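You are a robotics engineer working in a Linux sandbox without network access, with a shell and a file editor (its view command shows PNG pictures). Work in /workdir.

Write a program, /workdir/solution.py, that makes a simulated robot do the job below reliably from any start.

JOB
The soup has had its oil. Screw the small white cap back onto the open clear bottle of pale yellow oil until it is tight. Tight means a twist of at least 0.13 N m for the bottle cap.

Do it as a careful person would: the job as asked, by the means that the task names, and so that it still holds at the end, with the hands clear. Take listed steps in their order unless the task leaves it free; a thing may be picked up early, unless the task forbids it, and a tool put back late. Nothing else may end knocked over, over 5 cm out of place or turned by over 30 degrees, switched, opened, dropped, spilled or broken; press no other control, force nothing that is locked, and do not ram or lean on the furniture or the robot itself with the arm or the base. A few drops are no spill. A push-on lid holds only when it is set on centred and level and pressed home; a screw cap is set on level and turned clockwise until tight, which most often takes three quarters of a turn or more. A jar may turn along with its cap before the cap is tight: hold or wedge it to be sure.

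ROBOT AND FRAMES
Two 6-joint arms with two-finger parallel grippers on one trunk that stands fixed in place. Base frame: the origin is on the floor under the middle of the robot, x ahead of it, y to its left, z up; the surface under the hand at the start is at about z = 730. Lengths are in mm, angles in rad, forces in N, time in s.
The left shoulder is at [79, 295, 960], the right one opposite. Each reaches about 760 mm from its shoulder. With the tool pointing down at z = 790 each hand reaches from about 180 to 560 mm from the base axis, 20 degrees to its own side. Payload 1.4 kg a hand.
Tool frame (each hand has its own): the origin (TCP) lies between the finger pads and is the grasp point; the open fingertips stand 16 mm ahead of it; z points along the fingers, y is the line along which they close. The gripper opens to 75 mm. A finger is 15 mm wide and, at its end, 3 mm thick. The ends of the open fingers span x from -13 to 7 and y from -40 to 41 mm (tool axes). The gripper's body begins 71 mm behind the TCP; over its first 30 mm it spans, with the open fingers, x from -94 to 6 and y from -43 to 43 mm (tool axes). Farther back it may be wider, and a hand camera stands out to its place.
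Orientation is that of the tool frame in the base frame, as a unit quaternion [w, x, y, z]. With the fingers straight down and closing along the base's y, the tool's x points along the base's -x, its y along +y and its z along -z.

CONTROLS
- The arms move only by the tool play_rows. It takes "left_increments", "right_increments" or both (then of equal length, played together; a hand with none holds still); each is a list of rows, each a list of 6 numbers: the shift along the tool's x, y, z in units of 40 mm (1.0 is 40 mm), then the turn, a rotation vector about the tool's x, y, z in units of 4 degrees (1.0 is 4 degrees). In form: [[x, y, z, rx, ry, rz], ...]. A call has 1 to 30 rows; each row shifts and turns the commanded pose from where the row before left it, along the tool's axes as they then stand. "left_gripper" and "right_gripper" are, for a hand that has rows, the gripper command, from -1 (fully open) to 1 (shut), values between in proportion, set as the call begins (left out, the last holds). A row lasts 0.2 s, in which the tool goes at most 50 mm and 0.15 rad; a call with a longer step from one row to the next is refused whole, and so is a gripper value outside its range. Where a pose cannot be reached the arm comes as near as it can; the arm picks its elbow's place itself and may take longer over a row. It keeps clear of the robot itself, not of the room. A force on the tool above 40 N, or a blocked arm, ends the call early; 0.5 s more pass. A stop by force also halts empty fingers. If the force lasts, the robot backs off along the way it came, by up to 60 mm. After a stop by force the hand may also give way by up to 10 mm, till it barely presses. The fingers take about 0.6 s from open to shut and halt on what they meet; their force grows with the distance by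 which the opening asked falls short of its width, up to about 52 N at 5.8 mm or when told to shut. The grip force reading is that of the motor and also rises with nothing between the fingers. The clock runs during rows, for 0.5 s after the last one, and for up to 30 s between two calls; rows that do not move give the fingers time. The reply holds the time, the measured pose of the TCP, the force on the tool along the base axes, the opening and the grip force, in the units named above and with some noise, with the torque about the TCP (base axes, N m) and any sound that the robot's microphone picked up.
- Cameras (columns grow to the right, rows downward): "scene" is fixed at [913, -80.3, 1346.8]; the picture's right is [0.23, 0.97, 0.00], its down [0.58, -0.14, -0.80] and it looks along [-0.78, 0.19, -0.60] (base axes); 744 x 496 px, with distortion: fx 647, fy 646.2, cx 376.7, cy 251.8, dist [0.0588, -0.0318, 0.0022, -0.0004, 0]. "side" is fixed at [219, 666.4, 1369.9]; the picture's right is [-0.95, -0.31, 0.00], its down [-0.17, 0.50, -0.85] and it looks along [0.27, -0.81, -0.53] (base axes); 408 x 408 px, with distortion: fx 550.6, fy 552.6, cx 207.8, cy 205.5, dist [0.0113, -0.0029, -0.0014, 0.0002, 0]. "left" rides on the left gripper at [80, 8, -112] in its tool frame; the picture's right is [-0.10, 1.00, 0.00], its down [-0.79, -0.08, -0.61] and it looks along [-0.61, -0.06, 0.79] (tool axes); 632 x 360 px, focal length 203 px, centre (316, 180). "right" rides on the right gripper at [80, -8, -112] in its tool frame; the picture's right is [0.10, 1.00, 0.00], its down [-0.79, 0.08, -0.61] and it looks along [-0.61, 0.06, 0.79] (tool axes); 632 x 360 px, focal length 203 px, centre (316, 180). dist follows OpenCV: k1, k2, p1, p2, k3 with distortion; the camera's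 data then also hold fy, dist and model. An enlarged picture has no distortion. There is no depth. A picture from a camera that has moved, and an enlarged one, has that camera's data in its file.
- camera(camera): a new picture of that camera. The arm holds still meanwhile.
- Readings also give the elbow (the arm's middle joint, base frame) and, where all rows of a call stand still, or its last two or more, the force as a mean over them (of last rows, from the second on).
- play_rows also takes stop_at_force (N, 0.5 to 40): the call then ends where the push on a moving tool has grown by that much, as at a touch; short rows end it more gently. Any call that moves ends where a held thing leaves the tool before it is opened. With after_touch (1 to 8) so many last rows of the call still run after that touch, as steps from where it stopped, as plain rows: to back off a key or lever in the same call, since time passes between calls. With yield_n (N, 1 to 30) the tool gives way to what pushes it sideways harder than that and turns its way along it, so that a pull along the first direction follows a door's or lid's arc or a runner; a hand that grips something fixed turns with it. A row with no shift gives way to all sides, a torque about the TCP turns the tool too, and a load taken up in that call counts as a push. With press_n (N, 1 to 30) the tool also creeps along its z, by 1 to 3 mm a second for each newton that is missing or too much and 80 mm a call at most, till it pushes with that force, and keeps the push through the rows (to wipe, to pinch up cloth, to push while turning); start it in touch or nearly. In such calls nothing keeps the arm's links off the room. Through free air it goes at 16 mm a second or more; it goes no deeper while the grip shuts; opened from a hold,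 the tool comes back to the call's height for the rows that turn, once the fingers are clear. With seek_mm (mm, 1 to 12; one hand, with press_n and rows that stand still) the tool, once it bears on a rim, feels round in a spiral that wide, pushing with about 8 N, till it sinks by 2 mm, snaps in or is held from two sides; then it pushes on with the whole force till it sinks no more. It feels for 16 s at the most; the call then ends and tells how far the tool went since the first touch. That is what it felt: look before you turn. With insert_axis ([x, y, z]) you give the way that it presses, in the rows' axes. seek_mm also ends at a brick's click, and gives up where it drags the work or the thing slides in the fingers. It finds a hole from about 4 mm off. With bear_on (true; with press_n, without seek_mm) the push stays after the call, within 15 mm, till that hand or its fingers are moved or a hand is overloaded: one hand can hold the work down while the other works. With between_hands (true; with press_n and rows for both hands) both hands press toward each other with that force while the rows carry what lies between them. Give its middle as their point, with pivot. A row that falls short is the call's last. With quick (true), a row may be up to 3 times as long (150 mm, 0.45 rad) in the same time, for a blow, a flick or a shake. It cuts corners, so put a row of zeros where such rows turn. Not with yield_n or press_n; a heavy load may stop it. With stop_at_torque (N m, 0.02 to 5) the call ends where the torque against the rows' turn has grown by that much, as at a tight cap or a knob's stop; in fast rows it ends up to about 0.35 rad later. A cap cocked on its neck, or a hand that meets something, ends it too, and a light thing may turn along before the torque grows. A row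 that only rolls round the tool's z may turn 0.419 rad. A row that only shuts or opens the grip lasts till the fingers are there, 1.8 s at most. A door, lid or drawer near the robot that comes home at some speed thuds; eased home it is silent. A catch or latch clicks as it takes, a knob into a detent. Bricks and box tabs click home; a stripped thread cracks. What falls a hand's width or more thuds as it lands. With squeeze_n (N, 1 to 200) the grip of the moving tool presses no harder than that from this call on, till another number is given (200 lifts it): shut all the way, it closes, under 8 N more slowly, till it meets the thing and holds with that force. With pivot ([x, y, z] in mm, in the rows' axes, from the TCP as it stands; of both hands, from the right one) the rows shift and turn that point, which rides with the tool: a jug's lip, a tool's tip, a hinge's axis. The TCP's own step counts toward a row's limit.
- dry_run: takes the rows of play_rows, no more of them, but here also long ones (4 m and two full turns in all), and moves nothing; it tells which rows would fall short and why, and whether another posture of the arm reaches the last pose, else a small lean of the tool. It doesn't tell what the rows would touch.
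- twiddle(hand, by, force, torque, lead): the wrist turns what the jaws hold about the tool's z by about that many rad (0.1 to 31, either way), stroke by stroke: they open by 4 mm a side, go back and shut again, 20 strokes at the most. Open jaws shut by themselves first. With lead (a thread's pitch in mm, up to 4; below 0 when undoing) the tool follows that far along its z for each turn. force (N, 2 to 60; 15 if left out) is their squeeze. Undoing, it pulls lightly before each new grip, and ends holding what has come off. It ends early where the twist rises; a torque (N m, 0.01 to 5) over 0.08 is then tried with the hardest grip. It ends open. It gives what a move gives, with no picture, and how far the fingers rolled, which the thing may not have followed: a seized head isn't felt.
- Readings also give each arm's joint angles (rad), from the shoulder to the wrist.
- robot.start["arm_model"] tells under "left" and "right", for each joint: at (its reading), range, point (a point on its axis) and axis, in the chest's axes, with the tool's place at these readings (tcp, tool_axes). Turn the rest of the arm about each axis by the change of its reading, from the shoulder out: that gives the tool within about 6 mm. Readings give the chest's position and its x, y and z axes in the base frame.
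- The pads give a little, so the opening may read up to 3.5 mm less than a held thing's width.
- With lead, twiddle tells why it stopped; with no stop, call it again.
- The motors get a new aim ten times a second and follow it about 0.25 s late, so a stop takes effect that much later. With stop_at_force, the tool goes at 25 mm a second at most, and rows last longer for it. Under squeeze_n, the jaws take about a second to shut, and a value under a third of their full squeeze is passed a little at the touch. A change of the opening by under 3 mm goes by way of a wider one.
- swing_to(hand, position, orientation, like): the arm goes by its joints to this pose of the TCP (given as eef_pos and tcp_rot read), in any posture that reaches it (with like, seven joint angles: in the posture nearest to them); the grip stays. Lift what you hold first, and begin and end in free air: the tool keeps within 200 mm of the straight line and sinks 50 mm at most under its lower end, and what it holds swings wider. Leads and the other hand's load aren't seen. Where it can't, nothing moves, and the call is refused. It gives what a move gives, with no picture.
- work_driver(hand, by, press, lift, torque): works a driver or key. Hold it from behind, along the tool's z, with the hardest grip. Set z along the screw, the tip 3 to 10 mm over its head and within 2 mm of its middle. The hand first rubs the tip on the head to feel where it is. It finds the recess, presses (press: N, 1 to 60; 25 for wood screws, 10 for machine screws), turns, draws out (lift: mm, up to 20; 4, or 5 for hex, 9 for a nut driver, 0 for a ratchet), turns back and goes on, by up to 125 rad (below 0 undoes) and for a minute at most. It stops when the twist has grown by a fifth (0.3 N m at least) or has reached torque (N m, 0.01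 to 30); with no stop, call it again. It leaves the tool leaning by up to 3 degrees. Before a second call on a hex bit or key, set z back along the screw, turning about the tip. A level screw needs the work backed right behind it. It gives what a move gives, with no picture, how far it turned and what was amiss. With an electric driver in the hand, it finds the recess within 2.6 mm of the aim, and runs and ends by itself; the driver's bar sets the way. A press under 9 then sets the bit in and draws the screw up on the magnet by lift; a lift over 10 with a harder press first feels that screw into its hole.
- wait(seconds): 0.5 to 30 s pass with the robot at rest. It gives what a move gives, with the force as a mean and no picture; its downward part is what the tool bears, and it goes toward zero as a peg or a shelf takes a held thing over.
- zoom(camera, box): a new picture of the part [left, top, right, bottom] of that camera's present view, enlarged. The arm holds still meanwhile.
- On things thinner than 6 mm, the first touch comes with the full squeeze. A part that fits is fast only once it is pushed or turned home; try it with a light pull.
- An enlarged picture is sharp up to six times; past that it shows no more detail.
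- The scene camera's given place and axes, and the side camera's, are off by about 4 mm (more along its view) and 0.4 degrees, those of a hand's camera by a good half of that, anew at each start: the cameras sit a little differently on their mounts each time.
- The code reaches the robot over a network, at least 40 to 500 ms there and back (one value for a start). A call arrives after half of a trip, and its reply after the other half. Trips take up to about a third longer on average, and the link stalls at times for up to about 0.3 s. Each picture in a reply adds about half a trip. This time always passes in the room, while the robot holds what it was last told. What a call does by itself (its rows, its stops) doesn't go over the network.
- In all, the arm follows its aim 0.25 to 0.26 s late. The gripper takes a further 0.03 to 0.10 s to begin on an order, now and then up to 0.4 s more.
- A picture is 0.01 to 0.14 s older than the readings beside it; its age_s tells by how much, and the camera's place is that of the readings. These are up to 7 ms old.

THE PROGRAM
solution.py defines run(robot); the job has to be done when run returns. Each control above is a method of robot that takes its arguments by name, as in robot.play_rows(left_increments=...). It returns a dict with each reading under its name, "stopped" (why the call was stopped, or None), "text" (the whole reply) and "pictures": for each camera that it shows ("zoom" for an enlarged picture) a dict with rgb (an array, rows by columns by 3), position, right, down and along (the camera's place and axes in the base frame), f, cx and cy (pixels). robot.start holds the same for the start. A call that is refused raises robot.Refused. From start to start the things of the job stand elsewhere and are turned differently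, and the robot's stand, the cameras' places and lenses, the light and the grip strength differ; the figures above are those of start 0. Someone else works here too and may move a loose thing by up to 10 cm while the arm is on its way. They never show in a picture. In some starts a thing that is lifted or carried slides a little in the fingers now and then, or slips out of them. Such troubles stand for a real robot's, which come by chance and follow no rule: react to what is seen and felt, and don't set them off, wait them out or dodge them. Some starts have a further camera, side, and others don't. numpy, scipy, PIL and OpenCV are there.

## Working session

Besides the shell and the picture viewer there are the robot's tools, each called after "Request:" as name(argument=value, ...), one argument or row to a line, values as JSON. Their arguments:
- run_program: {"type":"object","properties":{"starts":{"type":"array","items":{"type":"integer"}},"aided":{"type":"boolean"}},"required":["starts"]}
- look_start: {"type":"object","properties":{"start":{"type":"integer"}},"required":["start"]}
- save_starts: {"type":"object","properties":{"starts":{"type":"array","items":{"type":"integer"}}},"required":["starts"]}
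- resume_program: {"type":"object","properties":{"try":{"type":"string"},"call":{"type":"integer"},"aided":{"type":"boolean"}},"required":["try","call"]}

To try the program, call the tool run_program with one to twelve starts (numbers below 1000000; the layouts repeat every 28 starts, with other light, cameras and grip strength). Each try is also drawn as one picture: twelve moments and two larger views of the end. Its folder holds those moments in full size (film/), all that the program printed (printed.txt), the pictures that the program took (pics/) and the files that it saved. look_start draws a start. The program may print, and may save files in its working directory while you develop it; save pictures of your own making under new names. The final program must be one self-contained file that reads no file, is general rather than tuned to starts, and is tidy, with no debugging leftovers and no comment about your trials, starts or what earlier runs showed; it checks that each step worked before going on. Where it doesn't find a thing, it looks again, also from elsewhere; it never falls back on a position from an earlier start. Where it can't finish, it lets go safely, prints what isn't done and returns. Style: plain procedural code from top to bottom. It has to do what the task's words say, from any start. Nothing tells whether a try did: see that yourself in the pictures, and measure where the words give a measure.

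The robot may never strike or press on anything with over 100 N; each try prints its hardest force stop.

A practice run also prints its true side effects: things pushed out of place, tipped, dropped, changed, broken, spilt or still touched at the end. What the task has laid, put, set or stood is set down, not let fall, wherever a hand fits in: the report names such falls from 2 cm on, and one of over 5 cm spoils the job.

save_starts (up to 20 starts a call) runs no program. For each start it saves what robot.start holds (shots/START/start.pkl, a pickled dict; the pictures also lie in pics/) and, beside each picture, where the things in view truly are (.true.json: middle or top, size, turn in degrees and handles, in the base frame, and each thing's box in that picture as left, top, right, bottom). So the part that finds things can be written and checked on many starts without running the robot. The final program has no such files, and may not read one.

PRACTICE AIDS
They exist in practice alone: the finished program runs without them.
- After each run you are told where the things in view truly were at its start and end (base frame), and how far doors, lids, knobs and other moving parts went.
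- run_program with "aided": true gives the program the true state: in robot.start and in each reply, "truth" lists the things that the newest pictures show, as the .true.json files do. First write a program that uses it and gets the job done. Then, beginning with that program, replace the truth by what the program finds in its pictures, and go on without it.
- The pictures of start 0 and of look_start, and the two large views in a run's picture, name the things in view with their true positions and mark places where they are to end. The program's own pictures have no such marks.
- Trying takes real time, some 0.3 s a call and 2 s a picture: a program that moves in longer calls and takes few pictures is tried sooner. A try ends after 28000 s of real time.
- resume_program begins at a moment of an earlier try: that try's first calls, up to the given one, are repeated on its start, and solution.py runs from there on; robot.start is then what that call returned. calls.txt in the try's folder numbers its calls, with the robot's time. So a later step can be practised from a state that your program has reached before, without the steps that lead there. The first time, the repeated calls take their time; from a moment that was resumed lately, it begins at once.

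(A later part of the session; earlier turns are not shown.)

```bash
cd /workdir/dev; cat p4*.py p7*.py
```

```text
# ---------------------------------------------------------------- moving

SAFE_HEIGHT = TABLE + 200
OPEN = 75.0
# How far a joint's command must lead it before its friction lets it move.
SLACK = np.array([4, 15, 8, 5, 5, 5]) * 1e-3
STIFFNESS = np.array([80, 80, 80, 10, 10, 10]) * 1e3  # N mm per rad


def play(world, arm, aims, **options):
    """Plays one row for each aim (a pose as the motors read it)."""
    for first in range(0, len(aims), 30):
        chain = np.array([arm["aim"], *aims[first:first + 30]])
        steps = np.linalg.inv(chain[:-1]) @ chain[1:]
        rows = np.c_[steps[:, :3, 3] / 40, rotvec(steps[:, :3, :3]) / (4 * DEG)]
        reply = world["robot"].play_rows(**{arm["hand"] + "_increments": rows.tolist()}, **options)
        arm["aim"] = chain[-1]
        for hand in ("left", "right"):
            note_reading(world[hand], reply)
        if reply["stopped"] or "out of reach" in reply["text"]:
            arm["aim"] = arm["read"]
            return dict(reply, stopped=reply["stopped"] or "out of reach")
    return reply


def steps_to(start, goal, shift, turn):
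    step = gap(start, goal)
    count = int(np.ceil(max(np.linalg.norm(step[:3]) / shift, np.linalg.norm(step[3:]) / turn, 1)))
    return [nudged(start, step * k / count) for k in range(1, count + 1)]


def sag(arm, q):
    """How far each joint gives under the upward force that the hand is to bear."""
    pose, points, axes = linkage(arm, q)
    return np.cross(axes, pose[:3, 3] - points)[:, 2] * arm["bears"] / STIFFNESS


def aim_for(arm, q, lead=0):
    return forward(arm, q + sag(arm, q) + lead)


def present_lead(arm):
    return inverse(arm, arm["aim"], arm["q"])[0] - arm["q"] - sag(arm, arm["q"])


def steer(world, arm, path, free=True, **options):
    """Takes the joints through these readings, each led by its slack.  A free move must not be stopped."""
    aims, q, lead = [arm["aim"]], arm["q"], present_lead(arm)
    for next_q in path:
        lead, q = np.clip(lead + 4 * (next_q - q), -0.9 * SLACK, 0.9 * SLACK), next_q
        aims += steps_to(aims[-1], aim_for(arm, q, lead), 48, 0.145)
    reply = play(world, arm, aims[1:], **options)
    if free and reply["stopped"]:
        raise Trouble(f"the {arm['hand']} hand was stopped on its way: {reply['stopped']}")
    return reply


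def joint_path(arm, poses):
    path = [arm["q"]]
    for pose in poses:
        q, short = joints_for(arm, pose, path[-1])
        if short > 1:
            raise Trouble(f"the {arm['hand']} hand cannot reach {pose[:3, 3].round()}")
        path.append(q)
    return path[1:]


def move(world, arm, *goals, shift=25.0, turn=0.11, **options):
    """Straight lines through true poses."""
    poses = [true_pose(arm)]
    for goal in goals:
        poses += steps_to(poses[-1], goal, shift, turn)
    return steer(world, arm, joint_path(arm, poses[1:]), **options)


def settle(world, arm, goal, within=1.4):
    """Works the joints' friction off until the tool is truly at goal, asking less with each try."""
    for allowed in within + np.linspace(0, 1, 14) ** 2 * 4:
        left = gap(true_pose(arm), goal)
        if np.linalg.norm(left[:3]) < allowed and np.linalg.norm(left[3:]) < 0.015 * allowed:
            return
        miss = joint_path(arm, [goal])[0] - arm["q"]
        way, lead = np.sign(miss), present_lead(arm)
        lead = np.where(np.abs(miss) > 0.0012, way * np.maximum(0.6 * SLACK, way * lead) + 0.8 * miss, 0.7 * lead)
        play(world, arm, steps_to(arm["aim"], aim_for(arm, arm["q"], np.clip(lead, -0.05, 0.05)), 4, 0.1))
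    raise Trouble(f"something keeps the {arm['hand']} hand from its place")


def raised(pose, height):
    return frame(pose[:3, 3] + height * UP, pose[:3, :3])


def reachable(arm, pose, spare=0.04):
    """Whether the arm reaches the pose with that much of each joint's range to spare.

    The elbow stays well bent: near full stretch the joints' friction reads as a large force."""
    q, short = joints_for(arm, pose, arm["at"])
    within = np.abs(q - arm["range"].mean(1)) < np.ptp(arm["range"], axis=1) / 2 - spare
    return short < 1 and within.all() and q[2] > 0.78 + spare


def leaned(arm, pose):
    """The pose, with the fingers leaned away from the shoulder as far as it takes to reach it."""
    axis = np.cross(pose[:3, 3] - arm["points"][0], UP)
    for lean in np.arange(0, 60, 3) * DEG:
        trial = frame(pose[:3, 3], rot(axis * lean / np.linalg.norm(axis)) @ pose[:3, :3])
        if reachable(arm, trial):
            return trial
    raise Trouble(f"the {arm['hand']} hand cannot reach {pose[:3, 3].round()}")


def way_up(arm, pose):
    """Poses straight above pose, up to where the whole hand is over everything on the table."""
    rise = SAFE_HEIGHT - apply(pose, hand_parts(arm, OPEN))[..., 2].min()
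    if rise < 8:
        return []
    return [leaned(arm, raised(pose, height)) for height in np.linspace(0, rise, int(rise / 35) + 2)[1:]]


def rise(world, arm):
    way = way_up(arm, true_pose(arm))
    if way:
        move(world, arm, *way)


def go_to(world, arm, pose):
    """Straight up, across by the joints, and straight down to pose, leaning where the reach calls for it."""
    rise(world, arm)
    way = [*way_up(arm, pose)[::-1], leaned(arm, pose)]
    q = joints_for(arm, way[0], arm["at"])[0]
    steer(world, arm, np.linspace(arm["q"], q, int(np.abs(q - arm["q"]).max() / 0.09) + 2)[1:])
    if len(way) > 1:
        move(world, arm, *way[1:])


def grip(world, arm, opening, squeeze=200):
    """Sets the jaws' opening in mm and waits till they stand still, with the arm relaxed where it is."""
    options = {arm["hand"] + "_gripper": 1 - 2 * opening / OPEN, "squeeze_n": squeeze}
    aims = steps_to(arm["aim"], aim_for(arm, arm["q"]), 40, 0.14)
    play(world, arm, aims + aims[-1:] * 3, **options)
    before = np.inf
    while abs(arm["width"] - opening) > 2 and abs(arm["width"] - before) > 0.6:
        before = arm["width"]
        play(world, arm, [arm["aim"]])
    return arm["width"]


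# ---------------------------------------------------------------- planning

# How the left hand takes each thing: the point taken, as a height under the thing's measured top
# and as a place in the tool frame; the jaws' opening; their squeeze; the widths that show it is held.
CAP = {"name": "cap", "depth": 5.5, "in_hand": np.array([1.0, 0, 11]), "opening": 46, "squeeze": 22,
       "widths": (22.5, 27.5), "radius": CAP_RADIUS, "weight": 0.0, "sight": "cap"}
OPEN_BOTTLE = {"name": "bottle", "depth": 18, "in_hand": np.zeros(3), "opening": 56, "squeeze": 45,
               "widths": (17, 24), "radius": BOTTLE_RADIUS, "weight": 1.2, "sight": "mouth"}
CAPPED_BOTTLE = dict(OPEN_BOTTLE, depth=9, widths=(21, 27.5), sight="capped")
TILTS = np.array([0, 12, 24, 32, 40, 47]) * DEG


def column(top, radius):
    """Points that fill the top of an upright cylinder."""
    return circle(frame(top), np.linspace(0, radius, 8), 32).reshape(-1, 3)


def clearances(world, *things):
    """The distance from every place over MAP to the mapped things and to these, given as points."""
    tops = world["tops"].copy()
    for points in things:
        added = np.zeros_like(tops)
        cells = np.clip(np.round((points[:, :2] - MAP[0, 0, :2]) / MAP_CELL), 0, np.array(tops.shape) - 1).astype(int)
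        np.maximum.at(added, tuple(cells.T), points[:, 2] - TABLE)
        tops = np.maximum(tops, cv2.morphologyEx(added, cv2.MORPH_CLOSE, disc(2)))
    solid = (np.arange(0, 300, MAP_CELL)[:, None, None] <= tops) & (tops > 0)
    return MAP_CELL * (ndimage.distance_transform_edt(~solid) - ndimage.distance_transform_edt(solid)).transpose(1, 2, 0)


def room(field, points):
    cells = (np.reshape(points, (-1, 3)) - MAP[0, 0]) / MAP_CELL
    return ndimage.map_coordinates(field, cells.T, order=1, mode="nearest").min()


def azimuth(arm, point):
    return np.arctan2(*(point - arm["points"][0])[1::-1])


def grasp_pose(thing, top, axes):
    return frame(top - thing["depth"] * UP - axes @ thing["in_hand"], axes)


def plan_grasp(world, field, thing, route, tilts):
    """The left tool's axes that take a thing's top along the route with most room, and that room."""
    arm, best, most = world["left"], (None, -np.inf), -np.inf
    hand = hand_parts(arm, thing["opening"])
    for tilt in tilts:
        for turn in sorted(np.arange(-100, 101, 10) * DEG, key=abs):
            axes = tool_axes(azimuth(arm, route[0]) + turn, tilt)
            poses, cost = [grasp_pose(thing, top, axes) for top in route], 6 * tilt + abs(turn)
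            if 20 - cost > most:
                space = min(20, *(room(field, apply(pose, hand)) for pose in poses))
                if space - cost > most and all(reachable(arm, pose, 0.06) for pose in poses):
                    best, most = (axes, space), space - cost
    return best


def plan_carry(world, field, thing, top, target):
    """How to carry a thing low over the table: the tool's axes, the lift, and the room left."""
    for lift in (18, 38):
        route = np.linspace(top, target, int(np.linalg.norm(target - top) / 15) + 3)
        feet = [column(np.r_[point[:2], TABLE + lift], thing["radius"]) for point in route]
        space = room(field, feet) - min(room(field, feet[0]) - 10, 0) * (lift > 18)
        if space >= 8:
            axes, space = plan_grasp(world, field, thing, [top, *np.linspace(top, target, 4) + lift * UP, target], TILTS)
            return axes, lift, space
    return None, 0, -np.inf


def hold_pose(mouth, heading):
    """The right hand lies almost level round the bottle's body, its camera just over the table."""
    return frame(mouth - 56 * UP - 9 * level(heading), tool_axes(heading, 78 * DEG))


def plan_hold(world, field, mouth, least):
    """The right hand's heading, and the left hand's first and last heading in a stroke; or None."""
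    left, right, best, most = world["left"], world["right"], None, -np.inf
    hand, turnable = hand_parts(right, OPEN), None
    for heading in np.arange(10, 111, 5) * DEG:
        pose = hold_pose(mouth, heading)
        space = room(field, apply(pose, hand))
        wrist_clear = mouth[0] - 275 * np.cos(heading) - 35 * np.sin(heading) > 210
        if space < least or not wrist_clear or not reachable(right, pose):
            continue
        if turnable is None:
            turnable = [turn for turn in azimuth(left, mouth) + np.arange(0, 120, 5) * DEG
                        if reachable(left, frame(mouth + 24 * UP, tool_axes(turn, 0)), 0.05)]
        stroke = [turn for turn in turnable if -50 * DEG < turn - heading < 22 * DEG]
        if len(stroke) > 8 and min(space, 25) + len(stroke) > most:
            best, most = {"heading": heading, "stroke": (stroke[-1], stroke[0])}, min(space, 25) + len(stroke)
    return best


def free_places(world, field, top, reach):
    """Where else on bare cloth, within reach of the left shoulder, a thing's top could be; nearest first."""
    inside = cv2.erode(world["table"].astype(np.uint8), disc(50 / MAP_CELL)) > 0
    near = np.linalg.norm((MAP - world["left"]["points"][0])[..., :2], axis=2) < reach
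    places = MAP[::4, ::4][(inside & near & (field[..., 1] > 50))[::4, ::4]].astype(float)
    places[:, 2] = top[2]
    return places[np.argsort(np.linalg.norm(places - top, axis=1))][:60]
```

```bash
cd /workdir/dev; cat p8*.py
```

```text
# ---------------------------------------------------------------- finding the bottle and the cap

PARKED = {"left": frame([370, 310, 990], tool_axes(-10 * DEG, 0)), "right": frame([330, -340, 1000], tool_axes(0, 0))}
LOOKOUTS = [frame(place, tool_axes(heading * DEG, tilt * DEG)) for place, heading, tilt in (
    ([480, 200, 970], 30, 10), ([410, 70, 990], -60, 0), ([560, 60, 990], -20, 20),
    ([480, -30, 1000], -40, 20), ([340, 160, 1000], -70, 15), ([560, 260, 990], 0, 20))]
# For each thing to be seen: its name, how it is searched for and measured, its height over the
# table, the least share of its circle that must show, and the first lookout.
SIGHTS = {"cap": ("cap", likely_caps, measure_cap, RIM_HEIGHT, 0.5, 0),
          "mouth": ("open bottle", likely_mouths, measure_mouth, BOTTLE_HEIGHT, 0.45, 1),
          "capped": ("closed bottle", likely_caps, measure_cap, BOTTLE_HEIGHT + 3, 0.4, 1)}


def fixed_views(world):
    return [without_robot(world, look(world, name)) for name in world["cameras"][:-2]]


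def locate(world, sight, guess, reach=20, view=None):
    """The bottle's mouth or the cap's rim near guess, by the left camera; None if it is not there."""
    _, _, measure, height, least, _ = SIGHTS[sight]
    guess = np.r_[guess[:2], TABLE + height]
    point, share = measure(close_up(world, view or look(world, "left"), guess, reach + 30), guess, reach, 0.7)
    # A circle just where it is expected may show a little less.
    return point if share >= least or (share >= 0.34 and np.linalg.norm(point - guess) < 4) else None


def find(world, sight, views):
    """Searches the whole table, from one lookout after another; adds the pictures to views."""
    name, likely, _, height, _, first = SIGHTS[sight]
    for pose in LOOKOUTS[first:] + LOOKOUTS[:first]:
        go_to(world, world["left"], pose)
        view = look(world, "left")
        views.append(without_robot(world, view))
        for guess in likely(views[-5:], height)[:3]:
            point = locate(world, sight, guess, 15, view)
            if point is not None:
                return point
    raise Trouble(f"the {name} is nowhere to be seen")


def look_round(world):
    """Finds the bottle and the cap, and maps everything else."""
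    views = world.pop("first views", [])
    for pose in (frame([390, -130, 990], tool_axes(80 * DEG, 0)), PARKED["right"]):
        go_to(world, world["right"], pose)
        views.append(without_robot(world, look(world, "right")))
    views += fixed_views(world)
    world["cap"] = find(world, "cap", views)
    world["mouth"] = find(world, "mouth", views)
    world["tops"], world["table"] = map_table(views)
    for top, radius in ((world["mouth"], 36), (world["cap"], 28)):
        world["tops"][np.linalg.norm((MAP - top)[..., :2], axis=2) < radius] = 0


def look_down(world, top, heading):
    go_to(world, world["left"], frame(top + 72 * UP, tool_axes(heading, 0)))
    return look(world, "left")


def confirm_mouth(world, heading, reach):
    mouth = locate(world, "mouth", world["mouth"], 20, look_down(world, world["mouth"], heading))
    if mouth is None or np.linalg.norm(mouth - world["mouth"]) > reach:
        raise Trouble("the bottle is not where it was")
    world["mouth"] = mouth


# ---------------------------------------------------------------- taking and carrying

def still_held(world, thing):
    return thing["widths"][0] < world["left"]["width"] < thing["widths"][1]


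def close_on(world, thing, pose):
    """Shuts the left hand at pose; where it has drifted meanwhile, it takes a new grip."""
    arm = world["left"]
    for last in (False, False, True):
        settle(world, arm, pose)
        if thing is not CAP:
            grip(world, arm, 0, 10)
        grip(world, arm, 0, thing["squeeze"])
        if not still_held(world, thing):
            raise Trouble(f"the left hand missed the {thing['name']}")
        drift = (np.linalg.inv(pose) @ true_pose(arm))[:3, 3]
        if last or np.all(np.abs(drift) < [3.5, 6, 2.8]):
            return
        grip(world, arm, thing["opening"])


def take(world, thing, top, axes):
    """Takes a thing with the left hand, after a last look from close by; returns its top."""
    arm = world["left"]
    grip(world, arm, thing["opening"])
    go_to(world, arm, raised(grasp_pose(thing, top, axes), 48))
    view = look(world, "left")
    # Seen aslant, the cap on the bottle has no cloth behind it to show its edge.
    if thing is not CAPPED_BOTTLE:
        top = locate(world, thing["sight"], top, 20, view)
    if top is None:
        raise Trouble(f"the {thing['name']} is not where it was")
    pose = grasp_pose(thing, top, axes)
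    move(world, arm, leaned(arm, raised(pose, 30)), raised(pose, 8), shift=10)
    move(world, arm, pose, shift=4)
    close_on(world, thing, pose)
    world["load"] = {"thing": thing, "from": true_pose(arm), "lift": 0}
    return top


def carry(world, goal, lift):
    """Carries the left hand's load level and low to goal, sets it down and lets go."""
    arm, load = world["left"], world["load"]
    load["lift"], arm["bears"] = lift, load["thing"]["weight"]
    over = frame(np.r_[true_pose(arm)[:2, 3], goal[2, 3] + lift], goal[:3, :3])
    move(world, arm, over, shift=8)
    settle(world, arm, over, 4)
    move(world, arm, raised(goal, lift), shift=14)
    set_down(world, goal)


def set_down(world, goal):
    arm = world["left"]
    move(world, arm, raised(goal, 2), shift=5, free=False)
    arm["bears"] = 0.0
    for depth in (2, 6, 10):
        move(world, arm, raised(goal, -depth), shift=3, free=False)
        if true_pose(arm)[2, 3] < goal[2, 3] + 1.5:
            break
    thing = world.pop("load")["thing"]
    held = still_held(world, thing)
    grip(world, arm, thing["opening"])
    if not held:
        raise Trouble(f"the {thing['name']} slipped out of the fingers")


def shift_thing(world, thing, top, target, axes, lift):
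    top = take(world, thing, top, axes)
    if thing is OPEN_BOTTLE:
        world.setdefault("home", top)
    carry(world, frame(np.r_[(target - top)[:2], 0]) @ world["load"]["from"], lift)


def free_left_hand(world):
    """Puts a load that is still held back where it came from, opens the hand and lifts it."""
    arm, load = world["left"], world.get("load")
    if load and still_held(world, load["thing"]):
        if load["lift"]:
            carry(world, load["from"], load["lift"])
        else:
            go_to(world, arm, raised(load["from"], 14))
            set_down(world, load["from"])
    world.pop("load", None)
    arm["bears"] = 0.0
    if arm["width"] < 39:
        grip(world, arm, CAP["opening"])
    rise(world, arm)


def free_both_hands(world):
    right = world["right"]
    go_to(world, world["left"], PARKED["left"])
    world.pop("stroke", None)
    if right["width"] < OPEN - 5:
        grip(world, right, OPEN - 25)
        grip(world, right, OPEN)
    rise(world, right)


# ---------------------------------------------------------------- making room and holding the bottle

def bring_bottle_near(world):
    """Stands the bottle where both hands can work on it; returns the plan for holding it."""
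    mouth = world["mouth"]
    plan = plan_hold(world, clearances(world), mouth, 10)
    if plan:
        return plan
    field = clearances(world, column(world["cap"], CAP_RADIUS))
    for place in free_places(world, field, mouth, 435):
        plan = np.linalg.norm((place - world["cap"])[:2]) > 110 and plan_hold(world, field, place, 20)
        if plan:
            axes, lift, space = plan_carry(world, field, OPEN_BOTTLE, mouth, place)
            if space > -8:
                shift_thing(world, OPEN_BOTTLE, mouth, place, axes, lift)
                world["mouth"] = place
                return plan
    raise Trouble("there is no place where both hands reach the bottle")


def beside_holder(world, pose):
    """The clearances with the bottle, and the right hand at pose, as further obstacles."""
    holder = apply(pose, hand_parts(world["right"], OPEN)).reshape(-1, 3)
    return clearances(world, column(world["mouth"], BOTTLE_RADIUS), holder)


def bring_cap_near(world, plan):
    """Lays the cap where the left hand can take it from straight above while the bottle is held."""
    cap, later = world["cap"], beside_holder(world, hold_pose(world["mouth"], plan["heading"]))
    if plan_grasp(world, later, CAP, [cap], [0])[1] > 12:
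        return
    field = clearances(world, column(world["mouth"], BOTTLE_RADIUS))
    for place in free_places(world, later, cap, 470):
        if plan_grasp(world, later, CAP, [place], [0])[1] > 18:
            axes, lift, space = plan_carry(world, field, CAP, cap, place)
            if space > 2:
                shift_thing(world, CAP, cap, place, axes, lift)
                world["cap"] = place
                return
    raise Trouble("the left hand has no room to take the cap")


def bottle_picture(world):
    """The scene camera's log picture of the bottle's body; not a number where the robot hides it."""
    view = without_robot(world, look(world, "scene"))
    across, down = np.meshgrid(np.arange(-18, 18.0), np.arange(45, 140.0))
    points = world["mouth"] + across[..., None] * view["pose"][:3, 0] - down[..., None] * UP
    logs = np.where(view["rgb"].any(2, keepdims=True), np.log(view["rgb"].astype(np.float32) + 15), np.nan)
    return sample(view, logs, points)[0].ravel()


def likeness(one, other):
    shown = np.isfinite(one + other)
    return np.corrcoef(one[shown], other[shown])[0, 1] if shown.mean() > 0.15 else 1.0


def hold_bottle(world, plan):
    left, right, heading = world["left"], world["right"], plan["heading"]
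    confirm_mouth(world, azimuth(left, world["mouth"]), 10)
    before, pose = bottle_picture(world), hold_pose(world["mouth"], heading)
    go_to(world, left, PARKED["left"])
    go_to(world, right, frame(pose[:3, 3] + 150 * UP - 40 * level(heading), tool_axes(heading, 45 * DEG)))
    look(world, "right")
    for height in (180, 90):
        move(world, right, raised(pose, height))
        if likeness(bottle_picture(world), before) < 0.6:
            raise Trouble("the bottle is not where it was")
    move(world, right, raised(pose, 12), shift=15)
    move(world, right, pose, shift=5)
    settle(world, right, pose, 2)
    grip(world, right, 0, 10)
    grip(world, right, 0)
    check_holder(world)
    world["stroke"] = plan["stroke"]
    confirm_mouth(world, plan["stroke"][0], 20)


def check_holder(world):
    if not 30 < world["right"]["width"] < 46:
        raise Trouble("the right hand does not hold the bottle")


# ---------------------------------------------------------------- putting the cap on

def fetch_cap(world):
    axes, space = plan_grasp(world, beside_holder(world, true_pose(world["right"])), CAP, [world["cap"]], [0])
    if space < 3:
        raise Trouble("the left hand has no room to take the cap")
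    world["cap"] = take(world, CAP, world["cap"], axes)


def cap_in_hand(world, view, expected):
    """The middle of the cap's rim in the left tool's frame."""
    arm = world["left"]
    if not still_held(world, CAP):
        raise Trouble("the cap slipped out of the fingers")
    guess = apply(true_pose(arm), expected)
    point, share = measure_cap(close_up(world, view, guess, 30), guess, 6, 1.0)
    rim = apply(np.linalg.inv(true_pose(arm)), point)
    if share < 0.3 or np.any(np.abs(rim - [1, 0, 5.5]) > [6, 4, 5]):
        raise Trouble("the cap has shifted in the fingers")
    return rim


def try_on_neck(world, rim, heading):
    """Lowers the held cap at places round the measured mouth; tells whether it sank over the neck."""
    arm, axes, mouth = world["left"], tool_axes(heading, 0), world["mouth"] + RIM_HEIGHT * UP
    drift, depths = np.zeros(3), []
    for count in range(12):
        # A touch lower than expected means that the camera judged its distance short.
        ahead = np.clip(0.65 * (min(depths, default=0.7) - 0.7), -2.5, 2.5) * level(heading)
        target = mouth + ahead + 0.75 * np.sqrt(max(count - 1, 0)) * level(2.4 * count)
        touching = frame(target - drift - axes @ rim, axes)
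        if count == 0:
            move(world, arm, raised(touching, 8), shift=8)
            settle(world, arm, raised(touching, 8), 1.2)
        move(world, arm, raised(touching, 5), raised(touching, -7), shift=2.5)
        miss = apply(true_pose(arm), rim) - target
        drift[:2] += 0.7 * miss[:2]
        depths.append(-miss[2])
        if depths[-1] > 3:
            move(world, arm, raised(touching, -18), shift=2.5)
            if (target - apply(true_pose(arm), rim))[2] > 7.5:
                return still_held(world, CAP)
    return False


def seat_cap(world):
    """Sets the cap level on the neck; returns where its rim then is."""
    arm, axes = world["left"], tool_axes(world["stroke"][0], 0)
    rim = apply(np.linalg.inv(true_pose(arm)), world["cap"]) * [1, 0, 1]
    for _ in range(3):
        go_to(world, arm, frame(world["mouth"] + 56 * UP - axes @ rim, axes))
        view = look(world, "left")
        rim = cap_in_hand(world, view, rim)
        mouth = locate(world, "mouth", world["mouth"], 8, view)
        if mouth is not None:
            world["mouth"] = mouth
        if try_on_neck(world, rim, world["stroke"][0]):
            del world["load"]
            return apply(true_pose(arm), rim)
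    raise Trouble("the cap does not go onto the neck")


def turn_cap(world, rim, start, angle):
    """Turns the left hand from start, clockwise about the cap; returns the twist that its wrist feels."""
    pose = frame(rim) @ frame(0, rot(-angle * UP)) @ frame(-rim) @ start
    return move(world, world["left"], pose, turn=0.06)["left_moment"][2]


def regrip(world, rim, heading):
    arm, pose = world["left"], grasp_pose(CAP, rim - 2 * UP, tool_axes(heading, 0))
    grip(world, arm, 40)
    move(world, arm, pose, shift=10)
    settle(world, arm, pose, 2)


def tighten(world, rim):
    """Turns the cap, stroke by stroke and pushing lightly, till it is tight; returns the whole turn.

    The wrist's own friction is what it feels while the cap runs free; only the rest counts as twist."""
    arm, (first, last) = world["left"], world["stroke"]
    turned, strained, step = 0.0, 0.0, 16 * DEG
    friction = world.setdefault("friction", [0.08])
    for _ in range(16):
        grip(world, arm, 0, 28)
        if not still_held(world, CAP):
            raise Trouble("the cap is not between the fingers")
        check_holder(world)
        start, angle, arm["bears"] = true_pose(arm), 0.0, -3.0
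        while angle < first - last - 0.01:
            step = min(step, first - last - angle)
            angle, turned = angle + step, turned + step
            felt = turn_cap(world, rim, start, angle)
            twist = felt - np.clip(np.median(friction[:12]), 0.05, 0.2)
            friction.append(felt)
            strained = strained + step if twist > 0.17 else 0.0
            if twist > TIGHT or strained > 50 * DEG:
                arm["bears"] = 0.0
                grip(world, arm, 40)
                return turned
            step = (3 if twist > 0.08 else 8 if turned > 150 * DEG else 16) * DEG
        arm["bears"] = 0.0
        regrip(world, rim, first)
    raise Trouble("the cap turns and turns without getting tight")


def cap_on_bottle(world):
    """Where the cap's rim is, if it covers the mouth of the held bottle; else None."""
    view = look_down(world, world["mouth"], world["stroke"][0])
    if locate(world, "mouth", world["mouth"], 12, view) is not None:
        return None
    rim = locate(world, "capped", world["mouth"], 6, view)
    return np.r_[(world["mouth"] if rim is None else rim)[:2], world["mouth"][2] + 4]


# ---------------------------------------------------------------- the job

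TIGHT = 0.28  # N m: about twice the least twist that counts as tight


def close_bottle(world):
    rim = cap_on_bottle(world) if "stroke" in world else None
    if rim is None:
        free_both_hands(world)
        look_round(world)
        plan = bring_bottle_near(world)
        bring_cap_near(world, plan)
        hold_bottle(world, plan)
        fetch_cap(world)
        rim = seat_cap(world)
    else:
        regrip(world, rim, world["stroke"][0])
    tighten(world, rim)
    top = cap_on_bottle(world)
    if top is None:
        raise Trouble("the cap is not on the bottle")
    world.update(top=top, closed=True)


def put_bottle_back(world):
    thing = CAPPED_BOTTLE if "closed" in world else OPEN_BOTTLE
    free_both_hands(world)
    go_to(world, world["right"], PARKED["right"])
    top = world.pop("top", None)
    if top is not None:
        top = locate(world, thing["sight"], top, 20, look_down(world, top, azimuth(world["left"], top)))
    if top is None:
        top = find(world, thing["sight"], fixed_views(world))
    home = np.r_[world["home"][:2], top[2]]
    if np.linalg.norm(home - top) > 25:
        axes, lift, _ = plan_carry(world, clearances(world), thing, top, home)
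        if axes is None:
            raise Trouble("there is no way to carry the bottle back")
        shift_thing(world, thing, top, home, axes, lift)


def insist(world, step, tries):
    """Does a step, beginning anew with an empty left hand after each trouble; tells whether it got done."""
    for _ in range(tries):
        try:
            free_left_hand(world)
            step(world)
            return True
        except (Trouble, world["robot"].Refused, cv2.error, np.linalg.LinAlgError) as trouble:
            print("Trouble:", trouble)
    return False


def run(robot):
    world = make_world(robot)
    world["first views"] = [without_robot(world, view) for view in world["views"]]
    if insist(world, close_bottle, 5):
        print("The cap is on and tight.")
    else:
        print("Not done: the cap is not tight on the bottle.")
    if "home" in world and not insist(world, put_bottle_back, 3):
        print("Not done: the bottle is not back in its place.")
    if not insist(world, free_both_hands, 3):
        print("Not done: the hands are not clear.")
```

```bash
cd /workdir/dev; cat p3*.py p5*.py
```

```text
# ---------------------------------------------------------------- where the cameras truly are
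# The tablecloth's print is matched between pictures.  One adjustment then gives the true pose
# of every picture and the errors of both arms.

CELL = 1.5
CLOTH = grid(np.arange(100, 900, CELL), np.arange(-600, 700, CELL), TABLE)
PATCH = 16
FIXED_SIZE = np.r_[[6.0] * 3, [0.4 * DEG] * 3]
REST_SIZE = np.r_[[1.0] * 3, [0.25 * DEG] * 3]


def cloth_print(view):
    """The picture's red pattern laid onto the table, and where whole patches of it are sharp."""
    rgb = view["rgb"].astype(np.float32)
    red, seen = sample(view, (rgb[..., 0] - rgb[..., 1]) / (rgb.sum(2) + 60), CLOTH)
    offset = CLOTH - view["pose"][:3, 3].astype(np.float32)
    seen &= (offset @ view["pose"][:3, 2]) ** 2 < 6 * view["f"] * (view["pose"][2, 3] - TABLE)
    pattern = (blur(red, 1) - blur(red, 6)) * seen
    usable = cv2.erode(seen.astype(np.uint8), np.ones((2 * PATCH + 1,) * 2, np.uint8)) > 0
    usable &= cv2.blur(pattern ** 2, (2 * PATCH + 1,) * 2) > 0.005 ** 2
    return {"pattern": pattern, "usable": usable, "pose": view["pose"]}


def mosaic(views):
    """One print made of those of all pictures whose pose is known."""
    prints = [cloth_print(view) for view in views if view["arm"] is None or view["matches"]][:4]
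    weights = [blur(one["usable"].astype(np.float32), 10) + 1e-4 for one in prints]
    return {"pattern": sum(one["pattern"] * weight for one, weight in zip(prints, weights)) / sum(weights),
            "usable": np.any([one["usable"] for one in prints], axis=0)}


def match_prints(new, old, reach):
    """Table points of the new print, and the points of the old one that look the same."""
    m = int(reach / CELL)
    edge, here, there = PATCH + m, [], []
    cells = np.argwhere((new["usable"] & old["usable"])[edge:-edge:16, edge:-edge:16]) * 16 + edge
    for i, j in cells:
        score = cv2.matchTemplate(old["pattern"][i - edge:i + edge + 1, j - edge:j + edge + 1],
                                  new["pattern"][i - PATCH:i + PATCH + 1, j - PATCH:j + PATCH + 1],
                                  cv2.TM_CCOEFF_NORMED)
        peaks = (score > 0.72) & (score == cv2.dilate(score, np.ones((5, 5), np.uint8)))
        for a, b in np.argwhere(peaks[1:-1, 1:-1]) + 1:
            low, high = score[[a - 1, a], [b, b - 1]], score[[a + 1, a], [b, b + 1]]
            shift = np.array([a, b]) - m + 0.5 * (low - high) / (low + high - 2 * score[a, b] - 1e-6)
            here.append(CLOTH[i, j])
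            there.append(CLOTH[i, j] + CELL * np.r_[shift, 0])
    return np.array(here, float).reshape(-1, 3), np.array(there, float).reshape(-1, 3)


def table_jacobian(pose, points):
    """How the table points that a camera sees move when the camera is nudged."""
    rays = points - pose[:3, 3]
    motion = np.concatenate([np.broadcast_to(np.eye(3), (len(rays), 3, 3)),
                             np.cross(np.eye(3), rays[:, None]).transpose(0, 2, 1)], 2)
    return (motion - rays[:, :, None] / rays[:, 2, None, None] * motion[:, 2:])[:, :2]


def rays_to(pose, points):
    return (points - pose[:3, 3]) @ pose[:3, :3]


def agreeing(here, there, tolerance):
    if len(here) < 12:
        return np.zeros(len(here), bool)
    chosen = cv2.findHomography(here[:, :2], there[:, :2], cv2.RANSAC, tolerance)[1].ravel() > 0
    return chosen & (chosen.sum() >= 10)


def rough_pose(view, old, anchor):
    """The pose that fits the old print and moves the anchor least: the print repeats."""
    here, there = match_prints(cloth_print(view), old, 60)
    best, least = view["pose"], 45.0
    for _ in range(6):
        chosen = agreeing(here, there, 3.0)
        if not chosen.any():
            break
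        pose, rays = view["pose"], rays_to(view["pose"], here[chosen])
        for _ in range(4):
            points = on_table(pose, rays)
            rows = np.vstack([table_jacobian(pose, points).reshape(-1, 6), np.diag([0.1] * 3 + [10] * 3)])
            miss = np.r_[(there[chosen] - points)[:, :2].ravel(), np.zeros(6)]
            pose = nudged(pose, np.linalg.lstsq(rows, miss, rcond=None)[0])
        moved = np.linalg.norm(apply(pose @ np.linalg.inv(view["pose"]), anchor) - anchor)
        if moved < least:
            best, least = pose, moved
        here, there = here[~chosen], there[~chosen]
    return best


def expected_pose(view, error):
    arm = view["arm"]
    return modelled(arm, view["q"], view["read"], error) @ arm["camera"]


def adjust(world):
    """Least-squares poses of all pictures and errors of both arms."""
    views, arms, count = world["views"], [world["left"], world["right"]], len(ERROR_SIZE)
    first = 6 * len(views)
    for _ in range(3):
        normal, pull = np.zeros((first + 2 * count,) * 2), np.zeros(first + 2 * count)

        def add(columns, rows, miss):
            normal[np.ix_(columns, columns)] += rows.T @ rows
            pull[columns] += rows.T @ miss

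        for k, arm in enumerate(arms):
            add(first + k * count + np.arange(count), np.diag(1 / ERROR_SIZE), -arm["error"] / ERROR_SIZE)
        for k, view in enumerate(views):
            own = 6 * k + np.arange(6)
            if view["arm"] is None:
                add(own, np.diag(1 / FIXED_SIZE), gap(view["pose"], given_pose(view)) / FIXED_SIZE)
                continue
            error = view["arm"]["error"]
            expected = expected_pose(view, error)
            if "slope" not in view or k == len(views) - 1:
                view["slope"] = np.array([gap(expected, expected_pose(view, error + step)) / step.sum()
                                          for step in np.diag(0.01 * ERROR_SIZE)]).T
            columns = np.r_[own, first + (view["arm"] is arms[1]) * count + np.arange(count)]
            add(columns, np.c_[np.eye(6), -view["slope"]] / REST_SIZE[:, None],
                gap(view["pose"], expected) / REST_SIZE)
        for a, rays_a, b, rays_b in world["links"]:
            here, there = on_table(views[a]["pose"], rays_a), on_table(views[b]["pose"], rays_b)
            miss = (there - here)[:, :2]
            spread = np.sqrt(1 + (miss ** 2).sum(1, keepdims=True) / (1 + 4 * np.median(miss ** 2)))
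            rows = np.concatenate([table_jacobian(views[a]["pose"], here),
                                   -table_jacobian(views[b]["pose"], there)], 2)
            add(np.r_[6 * a + np.arange(6), 6 * b + np.arange(6)],
                (rows / spread[:, :, None]).reshape(-1, 12), (miss / spread).ravel())
        step = np.linalg.solve(normal, pull)
        for k, view in enumerate(views):
            view["pose"] = nudged(view["pose"], step[6 * k:6 * k + 6])
        for k, arm in enumerate(arms):
            arm["error"] = arm["error"] + step[first + k * count:first + (k + 1) * count]
    for view in views:
        if view["arm"] is not None:
            arm = view["arm"]
            arm["rest"] = gap(modelled(arm, view["q"], view["read"], arm["error"]),
                              view["pose"] @ np.linalg.inv(arm["camera"]))


def survey(world, name, picture):
    """Adds a picture to the adjustment and returns it as a view with its true pose."""
    arm, views = world.get(name), world["views"]
    view = dict(picture, name=name, arm=arm, pose=given_pose(picture), matches=0)
    anchor = np.array([450.0, 0.0, TABLE])
    if arm is not None:
        view.update(q=arm["q"], read=arm["read"], pose=true_pose(arm) @ arm["camera"])
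        anchor = true_pose(arm)[:3, 3]
    if views and not any(old["name"] == name and old["matches"] for old in views):
        view["pose"] = rough_pose(view, mosaic(views), anchor)
    partners = [k for k, old in enumerate(views) if "print" in old]
    views.append(view)
    links = world["links"]
    for reach in (20, 5):
        new, world["links"], view["matches"] = cloth_print(view), list(links), 0
        for k in partners:
            if np.abs(gap(views[k]["print"]["pose"], views[k]["pose"]) / REST_SIZE).max() > 1.5:
                views[k]["print"] = cloth_print(views[k])
            old = views[k]["print"]
            here, there = match_prints(new, old, reach)
            chosen = agreeing(here, there, 1.5)
            if chosen.any():
                world["links"].append((len(views) - 1, rays_to(new["pose"], here[chosen]),
                                       k, rays_to(old["pose"], there[chosen])))
                view["matches"] += chosen.sum()
        adjust(world)
    view["print"] = cloth_print(view)
    for old in [old for old in views if old["name"] == name][1:-2]:
        old.pop("print", None)
    return view


def make_world(robot):
    start = robot.start
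    world = {"robot": robot, "left": make_arm(start, "left"), "right": make_arm(start, "right"), "views": [], "links": []}
    world["cameras"] = [name for name in ("scene", "side", "right", "left") if name in start["pictures"]]
    for name in world["cameras"]:
        survey(world, name, start["pictures"][name])
    return world


def look(world, name):
    """A new picture with its true pose."""
    picture = world["robot"].camera(camera=name)["pictures"][name]
    if name in ("left", "right"):
        return survey(world, name, picture)
    return dict(next(view for view in world["views"] if view["name"] == name), rgb=picture["rgb"])


def close_up(world, view, point, radius):
    """An enlarged picture round a point, from a camera that has not moved since view."""
    u, v = project(view, np.array([point]))[0]
    rows, columns = view["rgb"].shape[:2]
    half = np.clip(view["f"] * radius / ((point - view["pose"][:3, 3]) @ view["pose"][:3, 2]),
                   rows / 12, rows / 2)
    wide = half * columns / rows
    u, v = np.clip(u, wide, columns - wide), np.clip(v, half, rows - half)
    box = [int(u - wide), int(v - half), int(u + wide), int(v + half)]
    picture = world["robot"].zoom(camera=view["name"], box=box)["pictures"]["zoom"]
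    return dict(picture, name=view["name"], pose=view["pose"])


# ---------------------------------------------------------------- measuring the cap and the mouth

CAP_RADIUS, CAP_HEIGHT = 13.0, 16.0
CAP_TOP_RADIUS = 12.9
RIM_HEIGHT = 14.8
MOUTH_RADIUS = 9.15
BOTTLE_HEIGHT, BOTTLE_RADIUS = 145.0, 22.0


def circle(pose, radii, count=72):
    """Points round the pose's z axis: one row for each direction, one column for each radius."""
    angles = np.arange(count) * 2 * np.pi / count
    directions = np.c_[np.cos(angles), np.sin(angles), np.zeros(count)]
    return apply(pose, directions[:, None] * np.reshape(radii, (1, -1, 1)))


def dark_line(profiles):
    """How much darker each place of the radial profiles (0.1 mm apart) is than both its sides."""
    light = cv2.blur(np.log(profiles.mean(2) + 15), (7, 1))
    return np.minimum(np.roll(light, 13, 1), np.roll(light, -13, 1)) * 0.5 \
        + 0.25 * (np.roll(light, 13, 1) + np.roll(light, -13, 1)) - light


def tint(logs):
    """Blue over green, which shadows leave alone: lower on the cap's top than on the cloth."""
    return logs[..., 2] - logs[..., 1]


def end_of_top(profiles):
    """How sharply the tint rises at each place of the radial profiles from the lowest before it."""
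    blue = cv2.blur(tint(np.log(profiles + 15)), (3, 3))
    lowest = np.minimum.accumulate(cv2.blur(blue, (9, 1)), axis=1)
    return cv2.filter2D(np.clip(blue - lowest, 0, 0.08), -1, np.r_[[-1.0] * 7, 0, [1.0] * 7][None] / 7)


def fit_circle(view, pose, radius, response, least, freedom):
    """Fits a circle of known radius to a picture, beginning at pose.

    freedom is how far each of the six nudges may go.  Returns the pose and the share of the
    circle that the picture bears out."""
    first, offsets = pose, np.arange(-45, 46) * 0.1
    image, share = blur(view["rgb"].astype(np.float32), 0.7), 0.0
    for window in (3.0, 2.0, 1.2, 0.8):
        points = circle(pose, radius + offsets)
        profiles, seen = sample(view, image, points)
        score = blur_along(response(profiles)) * (np.abs(offsets) <= window)
        best, good = score.argmax(1), (score.max(1) > least) & seen.all(1)
        if good.sum() < 12:
            return first, 0.0
        found = project(view, points[np.arange(len(best)), best])[good]
        outward = (project(view, points[:, -1]) - project(view, points[:, 0]))[good] / 9
        along = np.gradient(project(view, points[:, 45]), axis=0)[good]
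        normal = np.c_[along[:, 1], -along[:, 0]]
        normal /= (normal * outward).sum(1, keepdims=True)

        def misses(trial):
            return ((found - project(view, circle(trial, [radius])[good, 0])) * normal).sum(1)

        for _ in range(5):
            miss = misses(pose)
            slope = np.array([(miss - misses(nudged(pose, step))) / step.sum()
                              for step in np.diag([0.2] * 3 + [0.01] * 3)]).T
            weight = 5 / np.sqrt(1 + (miss / (0.2 * window)) ** 2) ** 2
            rows = np.vstack([slope * weight[:, None], np.diag(1 / np.array(freedom))])
            pose = nudged(pose, np.linalg.lstsq(rows, np.r_[miss * weight, gap(pose, first) / freedom], rcond=None)[0])
        share = (np.abs(misses(pose)) < 0.35).sum() / len(best)
    return pose, share


def blur_along(score):
    return cv2.blur(score.astype(np.float32), (3, 1))


def ring_search(view, centre, reach, radius, measure):
    """The level place within reach of centre where measure, given the picture laid level, is best."""
    offsets = np.arange(-reach - radius - 4, reach + radius + 4, 0.4)
    points = grid(centre[0] + offsets, centre[1] + offsets, centre[2])
    flat, seen = sample(view, view["rgb"].astype(np.float32), points)
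    score = np.where(seen & (np.linalg.norm(points - centre, axis=2) < reach), measure(np.log(flat + 15)), -1)
    return points[np.unravel_index(score.argmax(), score.shape)].astype(float), score.max()


def band(inner, outer, cell=0.4, angle=0.0, width=np.pi):
    """A kernel that takes the mean over a ring, or over a sector of it."""
    x, y = np.mgrid[-int(outer / cell):int(outer / cell) + 1, -int(outer / cell):int(outer / cell) + 1] * cell
    inside = (np.hypot(x, y) >= inner) & (np.hypot(x, y) <= outer) & (np.abs(wrap(np.arctan2(y, x) - angle)) <= width)
    return (inside / inside.sum()).astype(np.float32)


def mouth_measure(flat, cell=0.4):
    """High where a ring of the mouth's size is darker than both its sides, all round."""
    light, score = flat.mean(2), 0
    for angle in np.arange(8) * np.pi / 4:
        inner, ring, outer = (cv2.filter2D(light, -1, band(MOUTH_RADIUS + a, MOUTH_RADIUS + b, cell, angle, np.pi / 8))
                              for a, b in ((-3.6, -1.7), (-0.7, 0.7), (1.7, 3.6)))
        score = score + np.clip(np.minimum(inner, outer) - ring, -0.1, 0.2) / 8
    return score


def cap_measure(flat, cell=0.4):
    """High where the edge of an even disc of the cap's size is less blue than what lies round it."""
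    blue, inside = blur(tint(flat), 0.4 / cell), band(0, CAP_TOP_RADIUS - 3, cell)
    mean = cv2.filter2D(blue, -1, inside)
    score = -np.sqrt(np.maximum(cv2.filter2D(blur(blue, 0.7 / cell) ** 2, -1, inside) - mean ** 2, 0))
    for angle in np.arange(8) * np.pi / 4:
        edge, outer = (cv2.filter2D(blue, -1, band(CAP_TOP_RADIUS + a, CAP_TOP_RADIUS + b, cell, angle, np.pi / 8))
                       for a, b in ((-2, -0.4), (0.5, 3)))
        score = score + np.clip(outer - edge, -0.05, 0.07) / 8
    return score


def measure_mouth(view, guess, reach, height_freedom):
    centre, _ = ring_search(view, guess, reach, MOUTH_RADIUS, mouth_measure)
    pose, share = fit_circle(view, frame(centre), MOUTH_RADIUS, dark_line, 0.15, [9, 9, height_freedom, .02, .02, .01])
    return pose[:3, 3], share


def measure_cap(view, guess, reach, height_freedom):
    fits = [fit_circle(view, frame(ring_search(view, guess, within, CAP_TOP_RADIUS, cap_measure)[0]), CAP_TOP_RADIUS,
                       end_of_top, 0.015, [9, 9, height_freedom, .02, .02, .01]) for within in (reach, 3)]
    pose, share = max(fits, key=lambda fit: fit[1])
    return pose[:3, 3], share
```

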